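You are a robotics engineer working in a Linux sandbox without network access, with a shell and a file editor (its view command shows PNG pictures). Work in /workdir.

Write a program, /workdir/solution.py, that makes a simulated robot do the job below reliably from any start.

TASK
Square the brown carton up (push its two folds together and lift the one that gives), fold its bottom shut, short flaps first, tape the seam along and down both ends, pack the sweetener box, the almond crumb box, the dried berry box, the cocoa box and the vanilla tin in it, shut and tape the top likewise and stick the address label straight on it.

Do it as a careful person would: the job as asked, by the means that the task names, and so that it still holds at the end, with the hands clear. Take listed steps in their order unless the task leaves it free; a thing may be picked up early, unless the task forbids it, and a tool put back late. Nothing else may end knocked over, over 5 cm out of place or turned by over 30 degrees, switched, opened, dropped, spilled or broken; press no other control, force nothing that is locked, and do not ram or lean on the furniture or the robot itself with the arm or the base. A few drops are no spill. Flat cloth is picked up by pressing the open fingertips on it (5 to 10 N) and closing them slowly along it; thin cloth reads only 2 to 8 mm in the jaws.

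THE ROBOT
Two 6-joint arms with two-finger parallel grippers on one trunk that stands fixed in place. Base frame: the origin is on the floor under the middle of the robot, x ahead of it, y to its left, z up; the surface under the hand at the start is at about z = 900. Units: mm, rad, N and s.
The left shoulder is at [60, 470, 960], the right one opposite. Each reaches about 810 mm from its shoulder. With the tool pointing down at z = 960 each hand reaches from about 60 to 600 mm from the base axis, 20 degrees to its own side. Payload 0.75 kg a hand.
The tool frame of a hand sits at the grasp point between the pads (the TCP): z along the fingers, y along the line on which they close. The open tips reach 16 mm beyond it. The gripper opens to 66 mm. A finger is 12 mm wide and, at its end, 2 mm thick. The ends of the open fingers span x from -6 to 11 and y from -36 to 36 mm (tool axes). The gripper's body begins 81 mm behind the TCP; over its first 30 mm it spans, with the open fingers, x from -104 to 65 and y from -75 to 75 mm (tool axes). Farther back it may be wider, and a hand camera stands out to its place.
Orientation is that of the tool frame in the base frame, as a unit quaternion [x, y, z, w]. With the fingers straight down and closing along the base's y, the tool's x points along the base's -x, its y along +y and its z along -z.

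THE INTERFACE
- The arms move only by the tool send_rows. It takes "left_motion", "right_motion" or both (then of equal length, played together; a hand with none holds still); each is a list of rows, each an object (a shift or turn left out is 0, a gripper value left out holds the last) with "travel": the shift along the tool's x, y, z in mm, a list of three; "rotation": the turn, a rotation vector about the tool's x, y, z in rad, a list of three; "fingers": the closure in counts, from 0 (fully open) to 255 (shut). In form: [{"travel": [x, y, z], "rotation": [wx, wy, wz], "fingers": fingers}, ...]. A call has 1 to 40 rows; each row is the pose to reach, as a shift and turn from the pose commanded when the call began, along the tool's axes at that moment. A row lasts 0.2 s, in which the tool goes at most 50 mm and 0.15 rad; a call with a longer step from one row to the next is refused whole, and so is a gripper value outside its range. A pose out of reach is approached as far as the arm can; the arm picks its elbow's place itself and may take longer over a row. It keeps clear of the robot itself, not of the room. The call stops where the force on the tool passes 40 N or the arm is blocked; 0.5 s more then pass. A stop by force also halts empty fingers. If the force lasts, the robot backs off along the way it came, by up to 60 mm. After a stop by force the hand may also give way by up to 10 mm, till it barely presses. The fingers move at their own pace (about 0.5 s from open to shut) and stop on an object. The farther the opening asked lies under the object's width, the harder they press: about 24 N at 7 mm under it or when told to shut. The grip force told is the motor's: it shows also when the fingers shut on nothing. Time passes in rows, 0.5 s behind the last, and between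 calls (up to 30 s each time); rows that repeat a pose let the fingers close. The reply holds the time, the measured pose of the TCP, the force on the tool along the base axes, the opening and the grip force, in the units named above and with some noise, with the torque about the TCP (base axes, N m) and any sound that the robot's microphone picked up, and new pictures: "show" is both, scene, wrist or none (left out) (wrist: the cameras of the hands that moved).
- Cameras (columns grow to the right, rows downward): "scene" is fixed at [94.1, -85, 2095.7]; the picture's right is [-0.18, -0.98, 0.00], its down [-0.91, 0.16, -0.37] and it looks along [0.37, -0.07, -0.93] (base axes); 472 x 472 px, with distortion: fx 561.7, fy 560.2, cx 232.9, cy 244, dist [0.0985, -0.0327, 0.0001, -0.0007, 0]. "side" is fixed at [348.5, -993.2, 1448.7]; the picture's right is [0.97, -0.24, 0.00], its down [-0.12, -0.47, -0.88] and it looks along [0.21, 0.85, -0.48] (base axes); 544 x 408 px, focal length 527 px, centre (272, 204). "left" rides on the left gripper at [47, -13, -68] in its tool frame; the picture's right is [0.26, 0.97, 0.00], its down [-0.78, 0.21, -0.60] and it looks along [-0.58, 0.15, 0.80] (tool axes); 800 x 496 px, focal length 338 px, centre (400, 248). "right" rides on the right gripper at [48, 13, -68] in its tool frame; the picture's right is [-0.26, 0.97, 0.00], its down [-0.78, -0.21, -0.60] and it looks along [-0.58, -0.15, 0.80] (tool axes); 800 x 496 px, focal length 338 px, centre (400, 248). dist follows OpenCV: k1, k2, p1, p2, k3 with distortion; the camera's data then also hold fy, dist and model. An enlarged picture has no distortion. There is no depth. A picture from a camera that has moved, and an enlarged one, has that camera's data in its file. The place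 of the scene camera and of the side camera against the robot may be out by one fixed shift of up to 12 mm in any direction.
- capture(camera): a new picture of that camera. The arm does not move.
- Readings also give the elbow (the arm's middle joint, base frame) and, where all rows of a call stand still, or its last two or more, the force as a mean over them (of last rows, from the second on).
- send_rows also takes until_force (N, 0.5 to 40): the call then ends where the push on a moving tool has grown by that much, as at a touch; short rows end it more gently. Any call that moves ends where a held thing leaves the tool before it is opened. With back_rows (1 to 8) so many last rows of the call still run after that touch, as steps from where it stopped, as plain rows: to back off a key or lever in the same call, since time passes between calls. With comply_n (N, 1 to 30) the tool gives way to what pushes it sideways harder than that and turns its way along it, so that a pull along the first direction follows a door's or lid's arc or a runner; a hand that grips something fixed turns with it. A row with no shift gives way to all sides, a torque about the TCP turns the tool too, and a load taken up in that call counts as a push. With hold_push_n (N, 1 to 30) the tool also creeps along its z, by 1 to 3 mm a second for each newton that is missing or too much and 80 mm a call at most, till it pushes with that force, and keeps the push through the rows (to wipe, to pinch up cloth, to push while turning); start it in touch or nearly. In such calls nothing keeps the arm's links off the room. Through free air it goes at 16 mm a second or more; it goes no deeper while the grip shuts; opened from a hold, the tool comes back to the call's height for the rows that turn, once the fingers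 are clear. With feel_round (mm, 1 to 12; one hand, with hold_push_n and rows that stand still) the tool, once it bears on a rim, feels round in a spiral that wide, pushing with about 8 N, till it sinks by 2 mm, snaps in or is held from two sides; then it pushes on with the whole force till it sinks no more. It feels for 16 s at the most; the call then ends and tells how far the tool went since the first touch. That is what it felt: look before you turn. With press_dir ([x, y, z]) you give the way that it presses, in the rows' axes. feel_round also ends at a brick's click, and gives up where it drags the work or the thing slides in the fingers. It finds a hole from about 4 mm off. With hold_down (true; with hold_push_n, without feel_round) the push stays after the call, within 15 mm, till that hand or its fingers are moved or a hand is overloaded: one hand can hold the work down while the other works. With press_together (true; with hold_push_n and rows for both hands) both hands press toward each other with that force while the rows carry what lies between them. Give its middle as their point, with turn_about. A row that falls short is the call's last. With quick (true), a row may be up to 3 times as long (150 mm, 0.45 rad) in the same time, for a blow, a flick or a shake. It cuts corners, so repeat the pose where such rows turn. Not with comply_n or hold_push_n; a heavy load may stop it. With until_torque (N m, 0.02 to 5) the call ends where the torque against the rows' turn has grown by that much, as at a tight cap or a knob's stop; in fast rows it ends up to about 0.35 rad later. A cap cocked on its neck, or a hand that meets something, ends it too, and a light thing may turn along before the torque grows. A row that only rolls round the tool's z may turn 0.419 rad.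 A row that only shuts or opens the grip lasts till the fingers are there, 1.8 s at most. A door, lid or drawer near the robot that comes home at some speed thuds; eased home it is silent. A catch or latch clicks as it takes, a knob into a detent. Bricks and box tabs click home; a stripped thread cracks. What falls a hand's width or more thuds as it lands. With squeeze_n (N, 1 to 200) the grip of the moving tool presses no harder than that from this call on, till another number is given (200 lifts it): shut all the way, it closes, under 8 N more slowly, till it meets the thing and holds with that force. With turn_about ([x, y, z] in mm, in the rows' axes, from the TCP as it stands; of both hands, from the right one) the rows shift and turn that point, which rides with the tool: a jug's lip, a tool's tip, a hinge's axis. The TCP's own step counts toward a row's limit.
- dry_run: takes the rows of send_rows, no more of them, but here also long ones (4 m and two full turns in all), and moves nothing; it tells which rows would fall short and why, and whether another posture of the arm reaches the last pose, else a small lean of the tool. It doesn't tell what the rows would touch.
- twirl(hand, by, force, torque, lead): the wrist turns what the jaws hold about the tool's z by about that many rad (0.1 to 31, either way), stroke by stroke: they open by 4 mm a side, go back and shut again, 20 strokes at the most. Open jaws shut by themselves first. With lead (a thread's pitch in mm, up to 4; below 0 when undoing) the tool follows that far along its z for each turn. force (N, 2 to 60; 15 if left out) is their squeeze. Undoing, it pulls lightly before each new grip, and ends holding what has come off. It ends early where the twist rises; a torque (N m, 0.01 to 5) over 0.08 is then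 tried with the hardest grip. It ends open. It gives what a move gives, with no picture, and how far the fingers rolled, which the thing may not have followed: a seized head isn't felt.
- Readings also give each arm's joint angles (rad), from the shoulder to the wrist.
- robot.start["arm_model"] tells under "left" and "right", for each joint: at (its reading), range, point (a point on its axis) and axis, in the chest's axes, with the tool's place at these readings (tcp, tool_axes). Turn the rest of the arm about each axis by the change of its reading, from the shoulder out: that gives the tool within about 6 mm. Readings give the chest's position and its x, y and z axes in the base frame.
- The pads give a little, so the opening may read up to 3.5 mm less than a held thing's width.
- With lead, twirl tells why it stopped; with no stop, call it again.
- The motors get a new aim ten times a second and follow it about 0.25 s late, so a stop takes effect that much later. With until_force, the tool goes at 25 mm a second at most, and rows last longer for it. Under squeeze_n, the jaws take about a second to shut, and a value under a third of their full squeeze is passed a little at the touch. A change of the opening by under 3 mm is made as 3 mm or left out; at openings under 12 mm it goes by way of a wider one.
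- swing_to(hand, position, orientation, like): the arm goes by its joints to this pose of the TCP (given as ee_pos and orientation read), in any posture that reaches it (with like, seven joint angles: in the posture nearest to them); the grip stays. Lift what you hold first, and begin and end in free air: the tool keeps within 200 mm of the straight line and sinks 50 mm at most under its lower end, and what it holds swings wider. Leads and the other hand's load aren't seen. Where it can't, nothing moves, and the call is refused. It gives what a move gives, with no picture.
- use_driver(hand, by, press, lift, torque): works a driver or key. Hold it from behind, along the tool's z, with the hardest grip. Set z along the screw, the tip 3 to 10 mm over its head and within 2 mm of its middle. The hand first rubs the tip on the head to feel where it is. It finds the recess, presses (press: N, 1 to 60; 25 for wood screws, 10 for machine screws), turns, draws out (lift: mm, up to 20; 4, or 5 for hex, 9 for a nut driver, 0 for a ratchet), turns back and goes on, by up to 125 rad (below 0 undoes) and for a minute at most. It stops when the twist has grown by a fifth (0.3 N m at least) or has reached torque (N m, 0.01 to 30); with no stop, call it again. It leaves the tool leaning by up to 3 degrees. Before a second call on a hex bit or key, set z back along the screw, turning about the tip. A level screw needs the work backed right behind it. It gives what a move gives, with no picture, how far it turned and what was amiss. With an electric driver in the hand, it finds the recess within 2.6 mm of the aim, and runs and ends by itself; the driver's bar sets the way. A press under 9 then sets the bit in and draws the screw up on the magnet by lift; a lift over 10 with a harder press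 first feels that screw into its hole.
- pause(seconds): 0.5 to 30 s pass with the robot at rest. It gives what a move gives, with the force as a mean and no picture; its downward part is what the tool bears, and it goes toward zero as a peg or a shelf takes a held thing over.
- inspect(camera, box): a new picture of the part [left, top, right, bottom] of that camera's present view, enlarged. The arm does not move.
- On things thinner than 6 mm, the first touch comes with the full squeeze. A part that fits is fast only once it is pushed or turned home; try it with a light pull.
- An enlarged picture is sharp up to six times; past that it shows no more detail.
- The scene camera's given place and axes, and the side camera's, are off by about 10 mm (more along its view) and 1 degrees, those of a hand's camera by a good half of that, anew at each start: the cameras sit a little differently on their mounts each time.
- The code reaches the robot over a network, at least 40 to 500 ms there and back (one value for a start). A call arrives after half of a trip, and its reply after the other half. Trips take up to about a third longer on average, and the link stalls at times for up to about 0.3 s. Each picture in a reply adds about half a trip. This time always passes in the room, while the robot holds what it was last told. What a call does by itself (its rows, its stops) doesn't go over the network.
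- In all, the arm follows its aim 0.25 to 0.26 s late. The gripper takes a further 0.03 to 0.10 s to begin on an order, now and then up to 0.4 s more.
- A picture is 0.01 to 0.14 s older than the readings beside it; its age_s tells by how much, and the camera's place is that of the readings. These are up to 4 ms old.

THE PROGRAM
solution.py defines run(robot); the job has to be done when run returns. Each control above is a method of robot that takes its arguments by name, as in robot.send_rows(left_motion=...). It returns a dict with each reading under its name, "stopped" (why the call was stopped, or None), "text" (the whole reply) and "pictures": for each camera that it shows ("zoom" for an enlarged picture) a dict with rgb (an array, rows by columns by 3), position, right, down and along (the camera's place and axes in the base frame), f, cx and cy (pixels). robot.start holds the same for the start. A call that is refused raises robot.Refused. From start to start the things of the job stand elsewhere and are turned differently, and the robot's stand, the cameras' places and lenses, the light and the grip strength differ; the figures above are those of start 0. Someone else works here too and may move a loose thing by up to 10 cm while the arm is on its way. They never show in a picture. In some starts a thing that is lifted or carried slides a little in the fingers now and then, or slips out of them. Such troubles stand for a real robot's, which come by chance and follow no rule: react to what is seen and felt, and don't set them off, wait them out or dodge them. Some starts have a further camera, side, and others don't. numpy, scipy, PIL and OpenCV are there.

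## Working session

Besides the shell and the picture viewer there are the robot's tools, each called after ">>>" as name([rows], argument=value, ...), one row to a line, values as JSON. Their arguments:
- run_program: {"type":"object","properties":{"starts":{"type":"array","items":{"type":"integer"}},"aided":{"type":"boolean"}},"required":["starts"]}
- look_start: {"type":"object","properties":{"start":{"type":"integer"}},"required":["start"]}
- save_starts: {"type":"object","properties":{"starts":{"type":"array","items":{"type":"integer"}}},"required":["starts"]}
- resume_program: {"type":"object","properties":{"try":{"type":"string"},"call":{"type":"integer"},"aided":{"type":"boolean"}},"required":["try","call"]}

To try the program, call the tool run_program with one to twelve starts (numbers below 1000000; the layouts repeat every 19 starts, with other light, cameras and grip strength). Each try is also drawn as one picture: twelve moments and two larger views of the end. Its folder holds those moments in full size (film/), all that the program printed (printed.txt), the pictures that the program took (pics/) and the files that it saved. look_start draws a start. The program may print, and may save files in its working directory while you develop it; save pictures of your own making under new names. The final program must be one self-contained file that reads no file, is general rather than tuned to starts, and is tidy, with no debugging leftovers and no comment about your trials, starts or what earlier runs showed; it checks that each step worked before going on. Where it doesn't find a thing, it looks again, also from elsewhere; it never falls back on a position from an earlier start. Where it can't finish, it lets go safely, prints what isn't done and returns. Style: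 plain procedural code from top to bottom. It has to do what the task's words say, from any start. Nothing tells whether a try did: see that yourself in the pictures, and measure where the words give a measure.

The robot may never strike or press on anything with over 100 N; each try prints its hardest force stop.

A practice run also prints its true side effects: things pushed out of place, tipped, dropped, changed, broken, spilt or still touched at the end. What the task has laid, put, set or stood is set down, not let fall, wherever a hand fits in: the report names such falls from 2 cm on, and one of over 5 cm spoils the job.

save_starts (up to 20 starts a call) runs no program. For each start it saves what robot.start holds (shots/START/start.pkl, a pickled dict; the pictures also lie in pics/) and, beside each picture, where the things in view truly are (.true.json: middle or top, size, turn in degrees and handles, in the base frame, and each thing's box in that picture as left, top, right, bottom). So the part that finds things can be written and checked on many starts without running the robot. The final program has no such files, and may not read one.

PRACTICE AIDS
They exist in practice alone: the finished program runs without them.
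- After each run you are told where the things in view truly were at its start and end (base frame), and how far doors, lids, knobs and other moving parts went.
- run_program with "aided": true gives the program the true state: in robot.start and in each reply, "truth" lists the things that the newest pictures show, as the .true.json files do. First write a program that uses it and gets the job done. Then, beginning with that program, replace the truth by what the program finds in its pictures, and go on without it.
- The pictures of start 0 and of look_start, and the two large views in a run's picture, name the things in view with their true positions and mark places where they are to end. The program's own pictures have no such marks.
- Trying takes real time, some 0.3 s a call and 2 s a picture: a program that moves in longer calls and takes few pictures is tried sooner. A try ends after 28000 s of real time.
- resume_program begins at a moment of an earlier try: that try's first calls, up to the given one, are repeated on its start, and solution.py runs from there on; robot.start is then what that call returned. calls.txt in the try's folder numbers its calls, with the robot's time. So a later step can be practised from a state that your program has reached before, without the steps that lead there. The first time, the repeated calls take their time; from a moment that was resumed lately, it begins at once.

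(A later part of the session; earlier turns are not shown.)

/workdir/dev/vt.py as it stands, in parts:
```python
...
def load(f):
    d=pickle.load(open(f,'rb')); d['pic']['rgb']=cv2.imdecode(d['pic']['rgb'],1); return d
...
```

```bash
cd /workdir; cat dev/c4.py dev/vt.py dev/vt4.py dev/vshow.py; ls runs | tail -30; ls runs/086* | head -80 | tr '\n' ' '
```

```text
exec(open('/workdir/dev/vt.py').read())
RUNS=['runs/088_start%d'%s for s in(19,25,26,27,29)]
def true_pose(h,o,dq):
    p0,R0=forward(h,o['q'])[:2]; p1,R1=forward(h,o['q']+np.radians(np.append(dq,0)))[:2]
    return o['p']+p1-p0,R1@R0.T@o['R']
SIG=vec(1.2,.6,.5,3,1.5); TOOL=vec(2.8,0,-3)
def parts(x,tips,tch,tz=0):
    par={'left':x[6:11],'right':x[11:]}; a=[];c=[]
    for t in tips:
        v=corrected(t['view'],x[:6]); p,R=true_pose(t['h'],t,par[t['h']]); p=p+R@TOOL
        a.append((pixels(v,p)-t['uv'])*norm(p-v['eye'])/v['f'])
    for t in tch:
        p,R=true_pose(t['h'],t,par[t['h']]); p=p+R@vec(2.5,0,tz); c.append(p[2]-6*abs(R[2,0])-2*abs(R[2,1])-t['P'][2])
    return vec(a),vec(c)
def fit(tips,tch,tz=0):
    def res(x):
        a,c=parts(x,tips,tch,tz); return np.concatenate([a.ravel()/1.2,c/1.2,x[:6]/(8,8,13,.8,.8,.6),x[6:]/np.tile(SIG,2)])
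    r=least_squares(res,np.zeros(16),loss='soft_l1',f_scale=2); return r.x,r.cost
def objs(run):
    "seen points (uncalibrated views) and true points"
    S.clear(); a=load(run+'/v_002_all.pkl'); note_cameras({'scene':a['pic']}); tr=a['truth']; out=[]
    b=load(run+'/v_003_board.pkl'); v=as_view(b['pic'],'scene'); s=tframe(tr['sweetener box'],914); S['board']=(at(s,-90,45,-14),s[1]); S['edge']=280
    for n in('sweetener box','almond crumb box','dried berry box'):
        f=find_item(n,v,vec(tr[n]['centre']),50); out.append((n[:5],v,f[0]+UP*30,vec(*tr[n]['centre'][:2],944)))
    f=find_label(v,vec(tr['address label']['centre']),50)
    if f: out.append(('label',v,f[0],vec(*tr['address label']['centre'][:2],989)))
    v=as_view(load(run+'/v_004_gun.pkl')['pic'],'scene'); t=tr.get('red tape gun'); f=find_gun(v,vec(t['centre']),60)
    if f: out.append(('gun',v,f[0]+UP*10,vec(*t['centre'][:2],939)))
    v=as_view(load(run+'/v_005_flat.pkl')['pic'],'scene'); t=tr['brown carton']; g=flat_frame(*t['centre'][:2],t['yaw']+90); f=find_flat(v,at(g,0,-72,0),60)
    if f: out.append(('flat',v,at(f,0,-FLAT_HALF,6),at(g,0,105-FLAT_HALF,6)))
    return out
def on_plane(v,uv,z):
    d=v['axes']@np.append((uv-v['centre'])/v['f'],1); return v['eye']+d*(z-v['eye'][2])/d[2]
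def spread(tips,n):
    ch=[tips[0]]
    while len(ch)<min(n,len(tips)): ch.append(max(tips,key=lambda a:min(norm((a['q']-b['q'])*(2.5,2,2,1,1.3,0)) for b in ch)))
    return ch
for run in RUNS:
    tips=[t for t in pickle.load(open(run+'/tips.pkl','rb')) if t['score']>.84]
    tch=[dict(h=h,q=np.delete(vec(q),2),p=w[0],R=w[1],P=P) for h in SHOULDER for q,w,P in pickle.load(open(run+f'/touch_{h}.pkl','rb'))]
    O=objs(run); print(run,[(t['h'][0],round(np.degrees(np.arcsin(-t['R'][2,2])))) for t in tch], 'cost by tz',[round(fit(tips,tch,z)[1]) for z in(-6,-3,0,3)])
    for n,m in((14,9),(9,1),(7,1),(7,0),(5,1)):
        use=sum((spread([t for t in tips if t['h']==h],n) for h in SHOULDER),[]); ut=sum(([t for t in tch if t['h']==h][:m] for h in SHOULDER),[])
        x,_=fit(use,ut); a,c=parts(x,tips,tch)
        print(' ',n,m,'rms %.1f max %.1f'%(np.sqrt((a**2).sum(1).mean()),norm(a,axis=1).max()),'touch',c.round().astype(int),'camz %.0f'%x[2],' '.join('%s%s'%(k[:3],(on_plane(corrected(v,x[:6]),pixels(v,p),p[2])-t)[:2].round().astype(int)) for k,v,p,t in O))
"offline vision bench: loads the sources and the saved pictures"
import sys,os,glob,pickle,time,re,numpy as np,cv2
os.chdir('/workdir'); np.set_printoptions(precision=1,suppress=True,linewidth=200)
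for f in ['src/a_base.py','src/b_world.py','src/c1_pictures.py','src/c2_finding.py']: exec(compile(open(f).read(),f,'exec'))
SC={}
def dev_score(n,s,**k): SC[n]=s; SC.update(k)
def load(f):
    d=pickle.load(open(f,'rb')); d['pic']['rgb']=cv2.imdecode(d['pic']['rgb'],1); return d
def where(h): return S['hands'][h]
def tframe(t,z,turn=90,period=180): return flat_frame(*t['centre'][:2],wrap(t['yaw']+turn,period),z)
def err(f,g,period=180): return '-none-' if f is None else '%3.0f %3.0f %4.1f'%(*(f[0]-g[0])[:2],wrap(heading(f[1][:,0])-heading(g[1][:,0]),period))
def draw(view,solids,name,blocks=()):
    im=np.uint8(np.clip(view['rgb']*255,0,255))[...,::-1].copy()
    for p in solids: cv2.polylines(im,[cv2.convexHull(np.int32(np.clip(pixels(view,p),-9e3,9e3)))],True,(0,255,0),1)
    cv2.putText(im,name,(3,14),0,.5,(0,255,255),1); return im
def montage(ims,cols,w=400,out='pics/m.png'):
    ims=[cv2.resize(i,(w,w*i.shape[0]//i.shape[1]),interpolation=cv2.INTER_AREA) for i in ims]; h=max(i.shape[0] for i in ims)
    M=np.zeros((h*-(-len(ims)//cols),w*cols,3),np.uint8)
    for k,i in enumerate(ims): M[k//cols*h:k//cols*h+i.shape[0],k%cols*w:k%cols*w+w]=i
    cv2.imwrite(out,M)
def fit_camera(sights):
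    "sights: (view, seen point, read point)"
    def res(e): return np.concatenate([*((pixels(corrected(v,e),p)-pixels(v,q))*norm(p-v['eye'])/v['f']/3 for v,q,p in sights),e/(10,10,14,1,1,1)])
    r=least_squares(res,np.zeros(6),loss='soft_l1',f_scale=1.5); return r.x,r.fun[:-6].reshape(-1,2)*3
def begin(run):
    S.clear(); a=load(run+'/v_002_all.pkl'); note_cameras({'scene':a['pic']}); S['cast']['left']=S['cast']['right']=vec(1.03,1,.97); sights=[]; sc=[]
    for f in sorted(glob.glob(run+'/v_*_tip.pkl')):
        d=load(f); S['hands']=d['hands']; v=as_view(d['pic'],'scene'); q=find_fingertips(v,d['hand']); sc.append(SC['tip'])
        if q is not None: sights.append((v,q,where(d['hand'])[0]))
    S['camera_error'],r=fit_camera(sights); return a,r,sc
RUNS=sorted(os.path.dirname(f) for f in glob.glob('runs/*/v_002_all.pkl'))
exec(open('/workdir/dev/vt.py').read())
CAM=pickle.load(open('dev/cam_cal.pkl','rb'))
def setup(run):
    st=run[9:]; base=[r for r in RUNS if r[9:]==st][0]; S.clear(); a=load(base+'/v_002_all.pkl'); note_cameras({'scene':a['pic']}); S['camera_error']=CAM[st]
    S['cast']['left']=S['cast']['right']=vec(1.03,1,.97)
def state(d):
    for k in ITEMS: S.pop(k,None)
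    S.update(d['state']); S['edge']=330 if S['board'][0][0]>500 else 280
SH=float(os.environ.get('SH',-1))
def true_frame(d):
    t=d['truth']['brown carton']; f=vec(t['centre'])*[1,1,0]; a=wrap(t['yaw']+90,180)
    ref=vec(d['now']['brown carton inside top']['centre']) if 'brown carton inside top' in d['now'] else d['state']['carton'][0]
    o=min((f+s*73.5*rz(a)[:,0] for s in(1,-1)),key=lambda o:norm((o-ref)[:2])); sh=90-d['truth'].get('brown carton left wall',{'now':90})['now']; o=o+rz(a)[:,1]*73.5*sin(sh)*SH; return flat_frame(*o[:2],a)
def true_angles(d):
    e=d['end']; g=lambda w:d['truth'].get(f'brown carton {w} {e} flap',{}).get('now',np.nan)
    return vec(g('back'),g('left'),g('front'),g('right')) if e=='bottom' else vec(g('front'),g('left'),g('back'),g('right'))
if __name__=='__main__' and len(sys.argv)>1:
    ims=[]; bad=[]; E=[]
    for run in sorted(r for a in sys.argv[1:] for r in glob.glob('runs/'+a+'*')):
        fs=sorted(glob.glob(run+'/v_*_carton.pkl'))
        if not fs: continue
        setup(run)
        for f in fs:
            if f[5:] .startswith(('063_start1/','063_start6','066','067','068','069','070','072','084','077','073')): continue
            d=load(f); state(d); v=as_view(d['pic'],'scene'); t=true_frame(d); ta=true_angles(d); a=d['angles'] or (90,90); t0=time.time()
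            if d['end']=='top' and d['truth']['brown carton']['centre'][2]>965: continue
            if d['end']=='bottom' and a[1]==0 and a[0]==90: a=(90,52)
            r=find_carton(v,d['state']['carton'],d['end'],vec(a[1],a[0],a[1],a[0]),60); n=SC['numbers']; g=nudged(d['state']['carton'],*n)
            e=local(t,g[0]); y=wrap(heading(g[1][:,0])-heading(t[1][:,0])); da=n[4:]-ta; E.append((*e[:2],y,*da,SC['carton']))
            im=draw(v,[corners(b) for b in SC['blocks']],f[5:8]+f[14:23]+' %.2f'%SC['carton'])
            if r is None or norm(e[:2])>7 or abs(y)>4 or np.nanmax(np.abs(da[::2]))>12:
                x0=local(d['state']['carton'],t[0]); tn=vec(*x0[:2],wrap(heading(t[1][:,0])-heading(d['state']['carton'][1][:,0])),n[3],*ta); tn=best_fit(SC['merit'],tn,(3,3,1,3,4,4,4,4),(.4,.3,.15))
                ev=SC['evenness']; me=SC['merit']; print('   even found-true %.0f edge %.0f'%(ev(n)-ev(tn),(me(n)-ev(n)-me(tn)+ev(tn))/EDGEW),end=' ')
                bad.append(im); print(f[5:],d['end'],a,'%.2f'%SC['carton'],'pos',e[:2].round(),'yaw %.1f sh %.1f'%(y,n[3]),'true',ta.round(),'seen',n[4:].round(),'%.1fs'%(time.time()-t0))
    E=vec(E); print(len(E),'median',np.nanmedian(E,0),'mad',np.nanmedian(np.abs(E-np.nanmedian(E,0)),0),'bad',len(bad))
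    if bad: montage(bad[:18],6,310,'pics/m%s.png'%sys.argv[1])
import pickle,cv2,sys,numpy as np
from PIL import Image
out,cols,w=sys.argv[1],int(sys.argv[2]),int(sys.argv[3]); ims=[]
for f in sys.argv[4:]:
    im=cv2.imdecode(pickle.load(open(f,'rb'))['pic']['rgb'],1) if f.endswith('pkl') else np.array(Image.open(f).convert('RGB'))
    s=w/max(im.shape[:2]); im=cv2.resize(im,None,fx=s,fy=s,interpolation=cv2.INTER_AREA); c=np.zeros((w,w,3),np.uint8); c[:im.shape[0],:im.shape[1]]=im[:w,:w]
    cv2.putText(c,'/'.join(f.split('/')[-2:])[4:-4],(3,12),0,.4,(255,255,0)); ims.append(c)
while len(ims)%cols: ims.append(0*ims[0])
Image.fromarray(np.vstack([np.hstack(ims[i:i+cols]) for i in range(0,len(ims),cols)])).save(out)
072_start15
073_start15
074_start15
075_start15
076_start15
077_start15
078_start15
079_start15
080_start19
080_start25
080_start26
080_start27
080_start29
080_start33
081_start19
082_start19
083_start19
084_start19
085_start19
086_start19
087_start25
087_start29
087_start33
088_start19
088_start20
088_start23
088_start25
088_start26
088_start27
088_start29
ck_edge.pkl ck_guntop.pkl ck_hovertop.pkl ck_label.pkl ck_taped2.pkl ck_top.pkl ck_topshort.pkl ck_trapped.pkl laid.png log.txt pics printed.txt solution.py top_taped_left.png top_taped_side.png v_596_carton.pkl v_610_carton.pkl v_624_carton.pkl v_641_carton.pkl v_654_carton.pkl v_668_carton.pkl v_669_carton.pkl v_679_carton.pkl v_680_carton.pkl v_690_carton.pkl v_691_carton.pkl v_692_gun.pkl v_698_wrist.pkl v_708_roller.pkl v_710_roller.pkl v_769_carton.pkl v_774_carton.pkl v_775_label.pkl v_786_peeled.pkl v_787_wrist.pkl v_794_labelover.pkl v_795_wrist.pkl 
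```

```bash
cd /workdir; ls runs/08*/v_*_{roller,wrist,peeled,labelover}.pkl | tr '\n' ' '; python3 dev/vshow.py pics/m.png 4 470 runs/086_start19/v_708_roller.pkl runs/086_start19/v_710_roller.pkl runs/086_start19/v_698_wrist.pkl runs/086_start19/v_769_carton.pkl runs/086_start19/v_786_peeled.pkl runs/086_start19/v_787_wrist.pkl runs/086_start19/v_794_labelover.pkl runs/086_start19/v_795_wrist.pkl
```

```text
runs/080_start19/v_176_wrist.pkl runs/080_start19/v_186_roller.pkl runs/080_start19/v_188_roller.pkl runs/080_start25/v_179_wrist.pkl runs/080_start25/v_188_roller.pkl runs/080_start25/v_190_roller.pkl runs/080_start27/v_166_wrist.pkl runs/080_start27/v_174_roller.pkl runs/080_start27/v_176_roller.pkl runs/080_start29/v_167_wrist.pkl runs/080_start29/v_175_roller.pkl runs/080_start29/v_177_roller.pkl runs/083_start19/v_316_wrist.pkl runs/083_start19/v_343_wrist.pkl runs/083_start19/v_369_wrist.pkl runs/083_start19/v_396_wrist.pkl runs/085_start19/v_320_wrist.pkl runs/085_start19/v_347_wrist.pkl runs/085_start19/v_377_wrist.pkl runs/085_start19/v_393_wrist.pkl runs/085_start19/v_419_wrist.pkl runs/085_start19/v_446_wrist.pkl runs/085_start19/v_473_wrist.pkl runs/085_start19/v_499_wrist.pkl runs/085_start19/v_522_wrist.pkl runs/085_start19/v_549_wrist.pkl runs/085_start19/v_575_wrist.pkl runs/086_start19/v_698_wrist.pkl runs/086_start19/v_708_roller.pkl runs/086_start19/v_710_roller.pkl runs/086_start19/v_786_peeled.pkl runs/086_start19/v_787_wrist.pkl runs/086_start19/v_794_labelover.pkl runs/086_start19/v_795_wrist.pkl runs/087_start25/v_013_peeled.pkl runs/087_start25/v_014_wrist.pkl runs/087_start29/v_013_peeled.pkl runs/087_start29/v_014_wrist.pkl runs/087_start33/v_009_peeled.pkl runs/087_start33/v_010_wrist.pkl 
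```

View /workdir/pics/m.png

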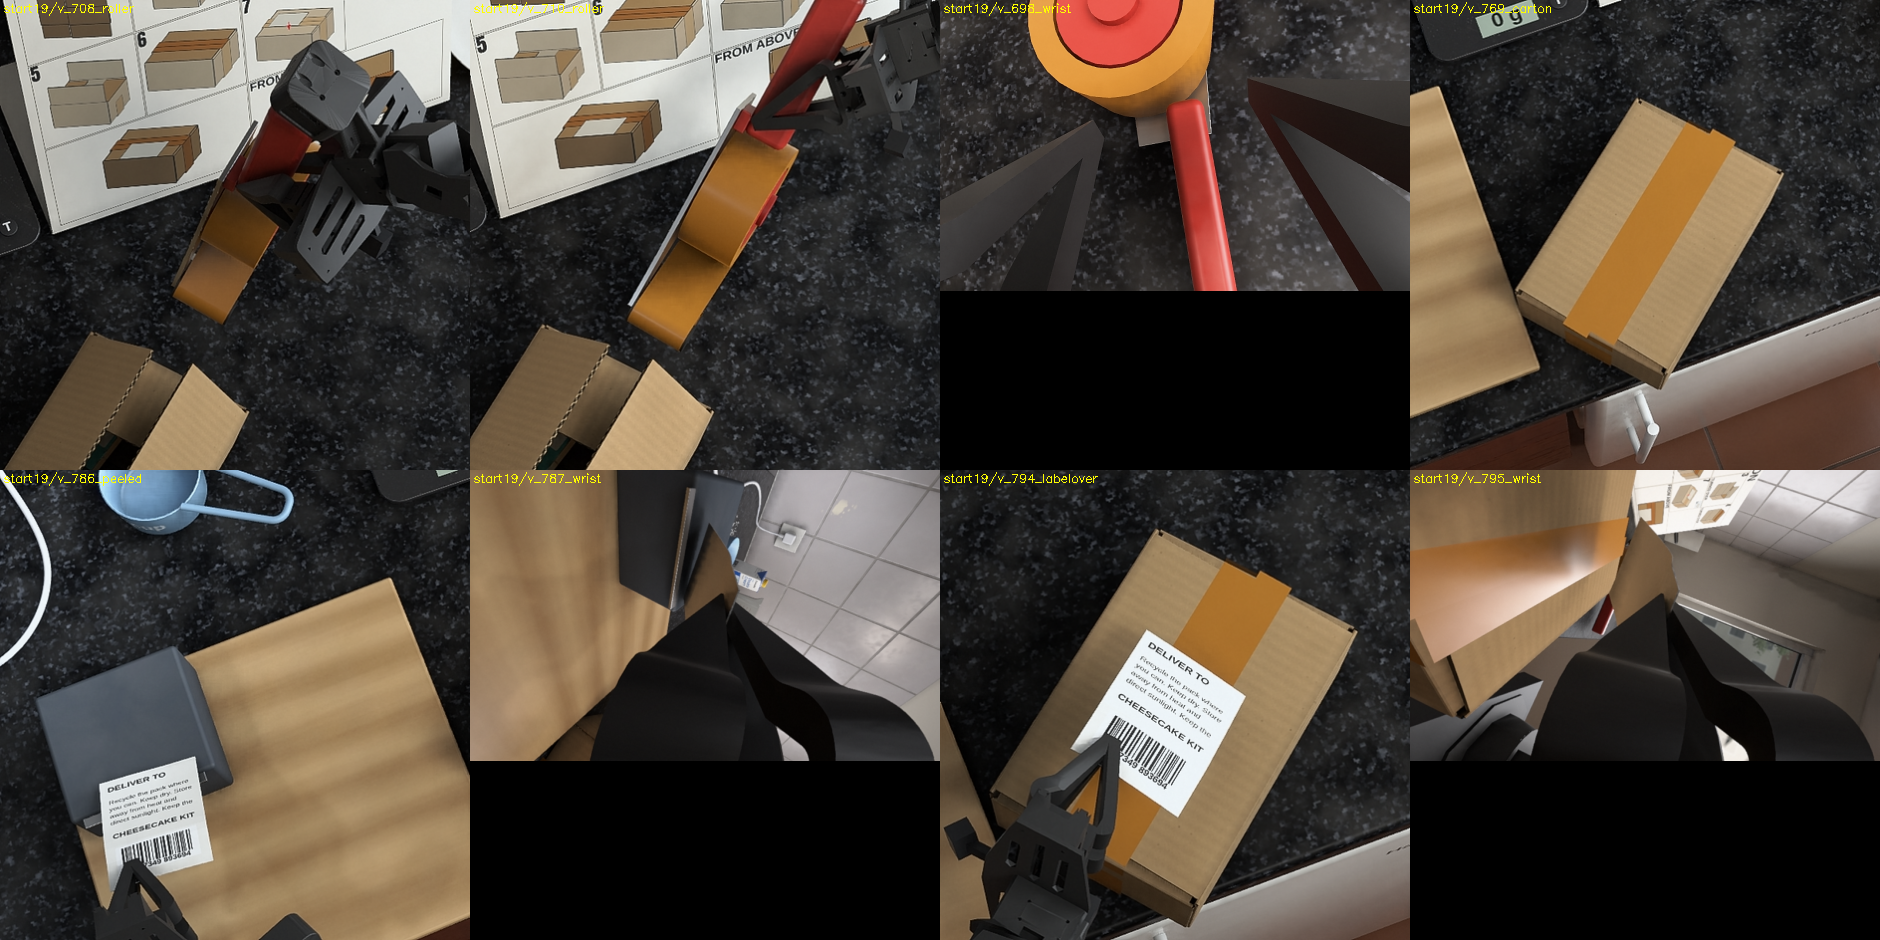

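```bash
cd /workdir; cat dev/vt1.py; python3 - <<'E'
import glob,json,os
for s in sorted(int(os.path.basename(d)) for d in glob.glob('shots/*')):
    f=glob.glob(f'shots/{s}/pics/*scene*.true.json')[0]; t=json.load(open(f)); t=t if isinstance(t,list) else t['things']
    g=[x for x in t if x['name']=='red tape gun']; c=[x for x in t if x['name']=='brown carton']
    print(s,'side' if glob.glob(f'shots/{s}/pics/*side*') else '    ',(g[0].get('box') or g[0].get('boxes'),g[0]['centre']) if g else None,c[0]['centre'] if c else None,c[0]['yaw'] if c else '')
E
```

```text
exec(open('/workdir/dev/vt.py').read())
ims=[]; seen=set()
for run in RUNS[::-1]:
    st=run.split('start')[1]
    if st in seen or not glob.glob(run+'/v_*_board.pkl'): continue
    seen.add(st); S.clear(); a=load(run+'/v_002_all.pkl'); note_cameras({'scene':a['pic']}); tr=a['truth']
    v=as_view(load(sorted(glob.glob(run+'/v_*_board.pkl'))[0])['pic'],'scene'); s=tframe(tr['sweetener box'],914); S['edge']=330 if s[0][0]>590 else 280; S['edge']-=15
    t0=time.time(); S['board']=find_board(v,at(s,-90,45,0),80); S['label']=find_label(v,vec(tr['address label']['centre']),80); S['gun']=flat_frame(500,-600,0,929)
    off=(S['label'][0]-vec(tr['address label']['centre']))*(1,1,0); o=''; sol=[]
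    for n,(size,_) in ITEMS.items():
        S[n]=f=find_item(n,v,S['board'][0],200); g=tframe(tr[n],0); o+=' | %.2f %s'%(SC[n],err(f and (f[0]-off,f[1]),g))
        if f: sol.append(corners(standing(f,size)) if 'tin' not in n else cylinder(f,(0,0),21.5,0,40))
        else: del S[n]
    ims.append(draw(v,sol,st))
    v=as_view(load(sorted(glob.glob(run+'/v_*_gun.pkl'))[0])['pic'],'scene'); t=tr['red tape gun']; f=find_gun(v,vec(t['centre']),120)
    print(st,o,'| gun %.2f'%SC['gun'],err(f and (f[0]-off,f[1]),flat_frame(*t['centre'][:2],t['yaw']),360),'%.1fs'%(time.time()-t0))
    ims.append(draw(v,gun_solids(f) if f else [],st))
montage(ims,7,260)
0 side None [514.0, -238.0, 902.0] -83.0
1 side None [464.0, -244.0, 902.0] -109.0
2 side None [493.0, -273.0, 902.0] -87.0
3 side None [523.0, -230.0, 902.0] -79.0
4 side None [504.0, -224.0, 902.0] -106.0
5 side None [482.0, -299.0, 902.0] -89.0
6 side ([337, 281, 424, 406], [467.0, -423.0, 929.0]) [412.0, -75.0, 902.0] -95.0
7 side None [412.0, -304.0, 902.0] -60.0
8 side None [494.0, -268.0, 902.0] -84.0
9 side None [440.0, -281.0, 902.0] -70.0
10 side None [417.0, -149.0, 902.0] -79.0
11 side None [427.0, -237.0, 902.0] -95.0
12 side None [458.0, -230.0, 902.0] -77.0
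13 side None None 
14 side None [474.0, -195.0, 902.0] -90.0
15 side None [474.0, -295.0, 902.0] -90.0
16 side None [475.0, -195.0, 902.0] -90.0
17 side None [475.0, -295.0, 902.0] -90.0
18 side None [474.0, -195.0, 902.0] -90.0
```

```bash
cd /workdir; python3 dev/vshow.py pics/m.png 4 470 runs/085_start19/v_{320,347,377,393,419,446,473,499,522,549,575}_wrist.pkl runs/080_start25/v_179_wrist.pkl
```

```text
(no output)
```

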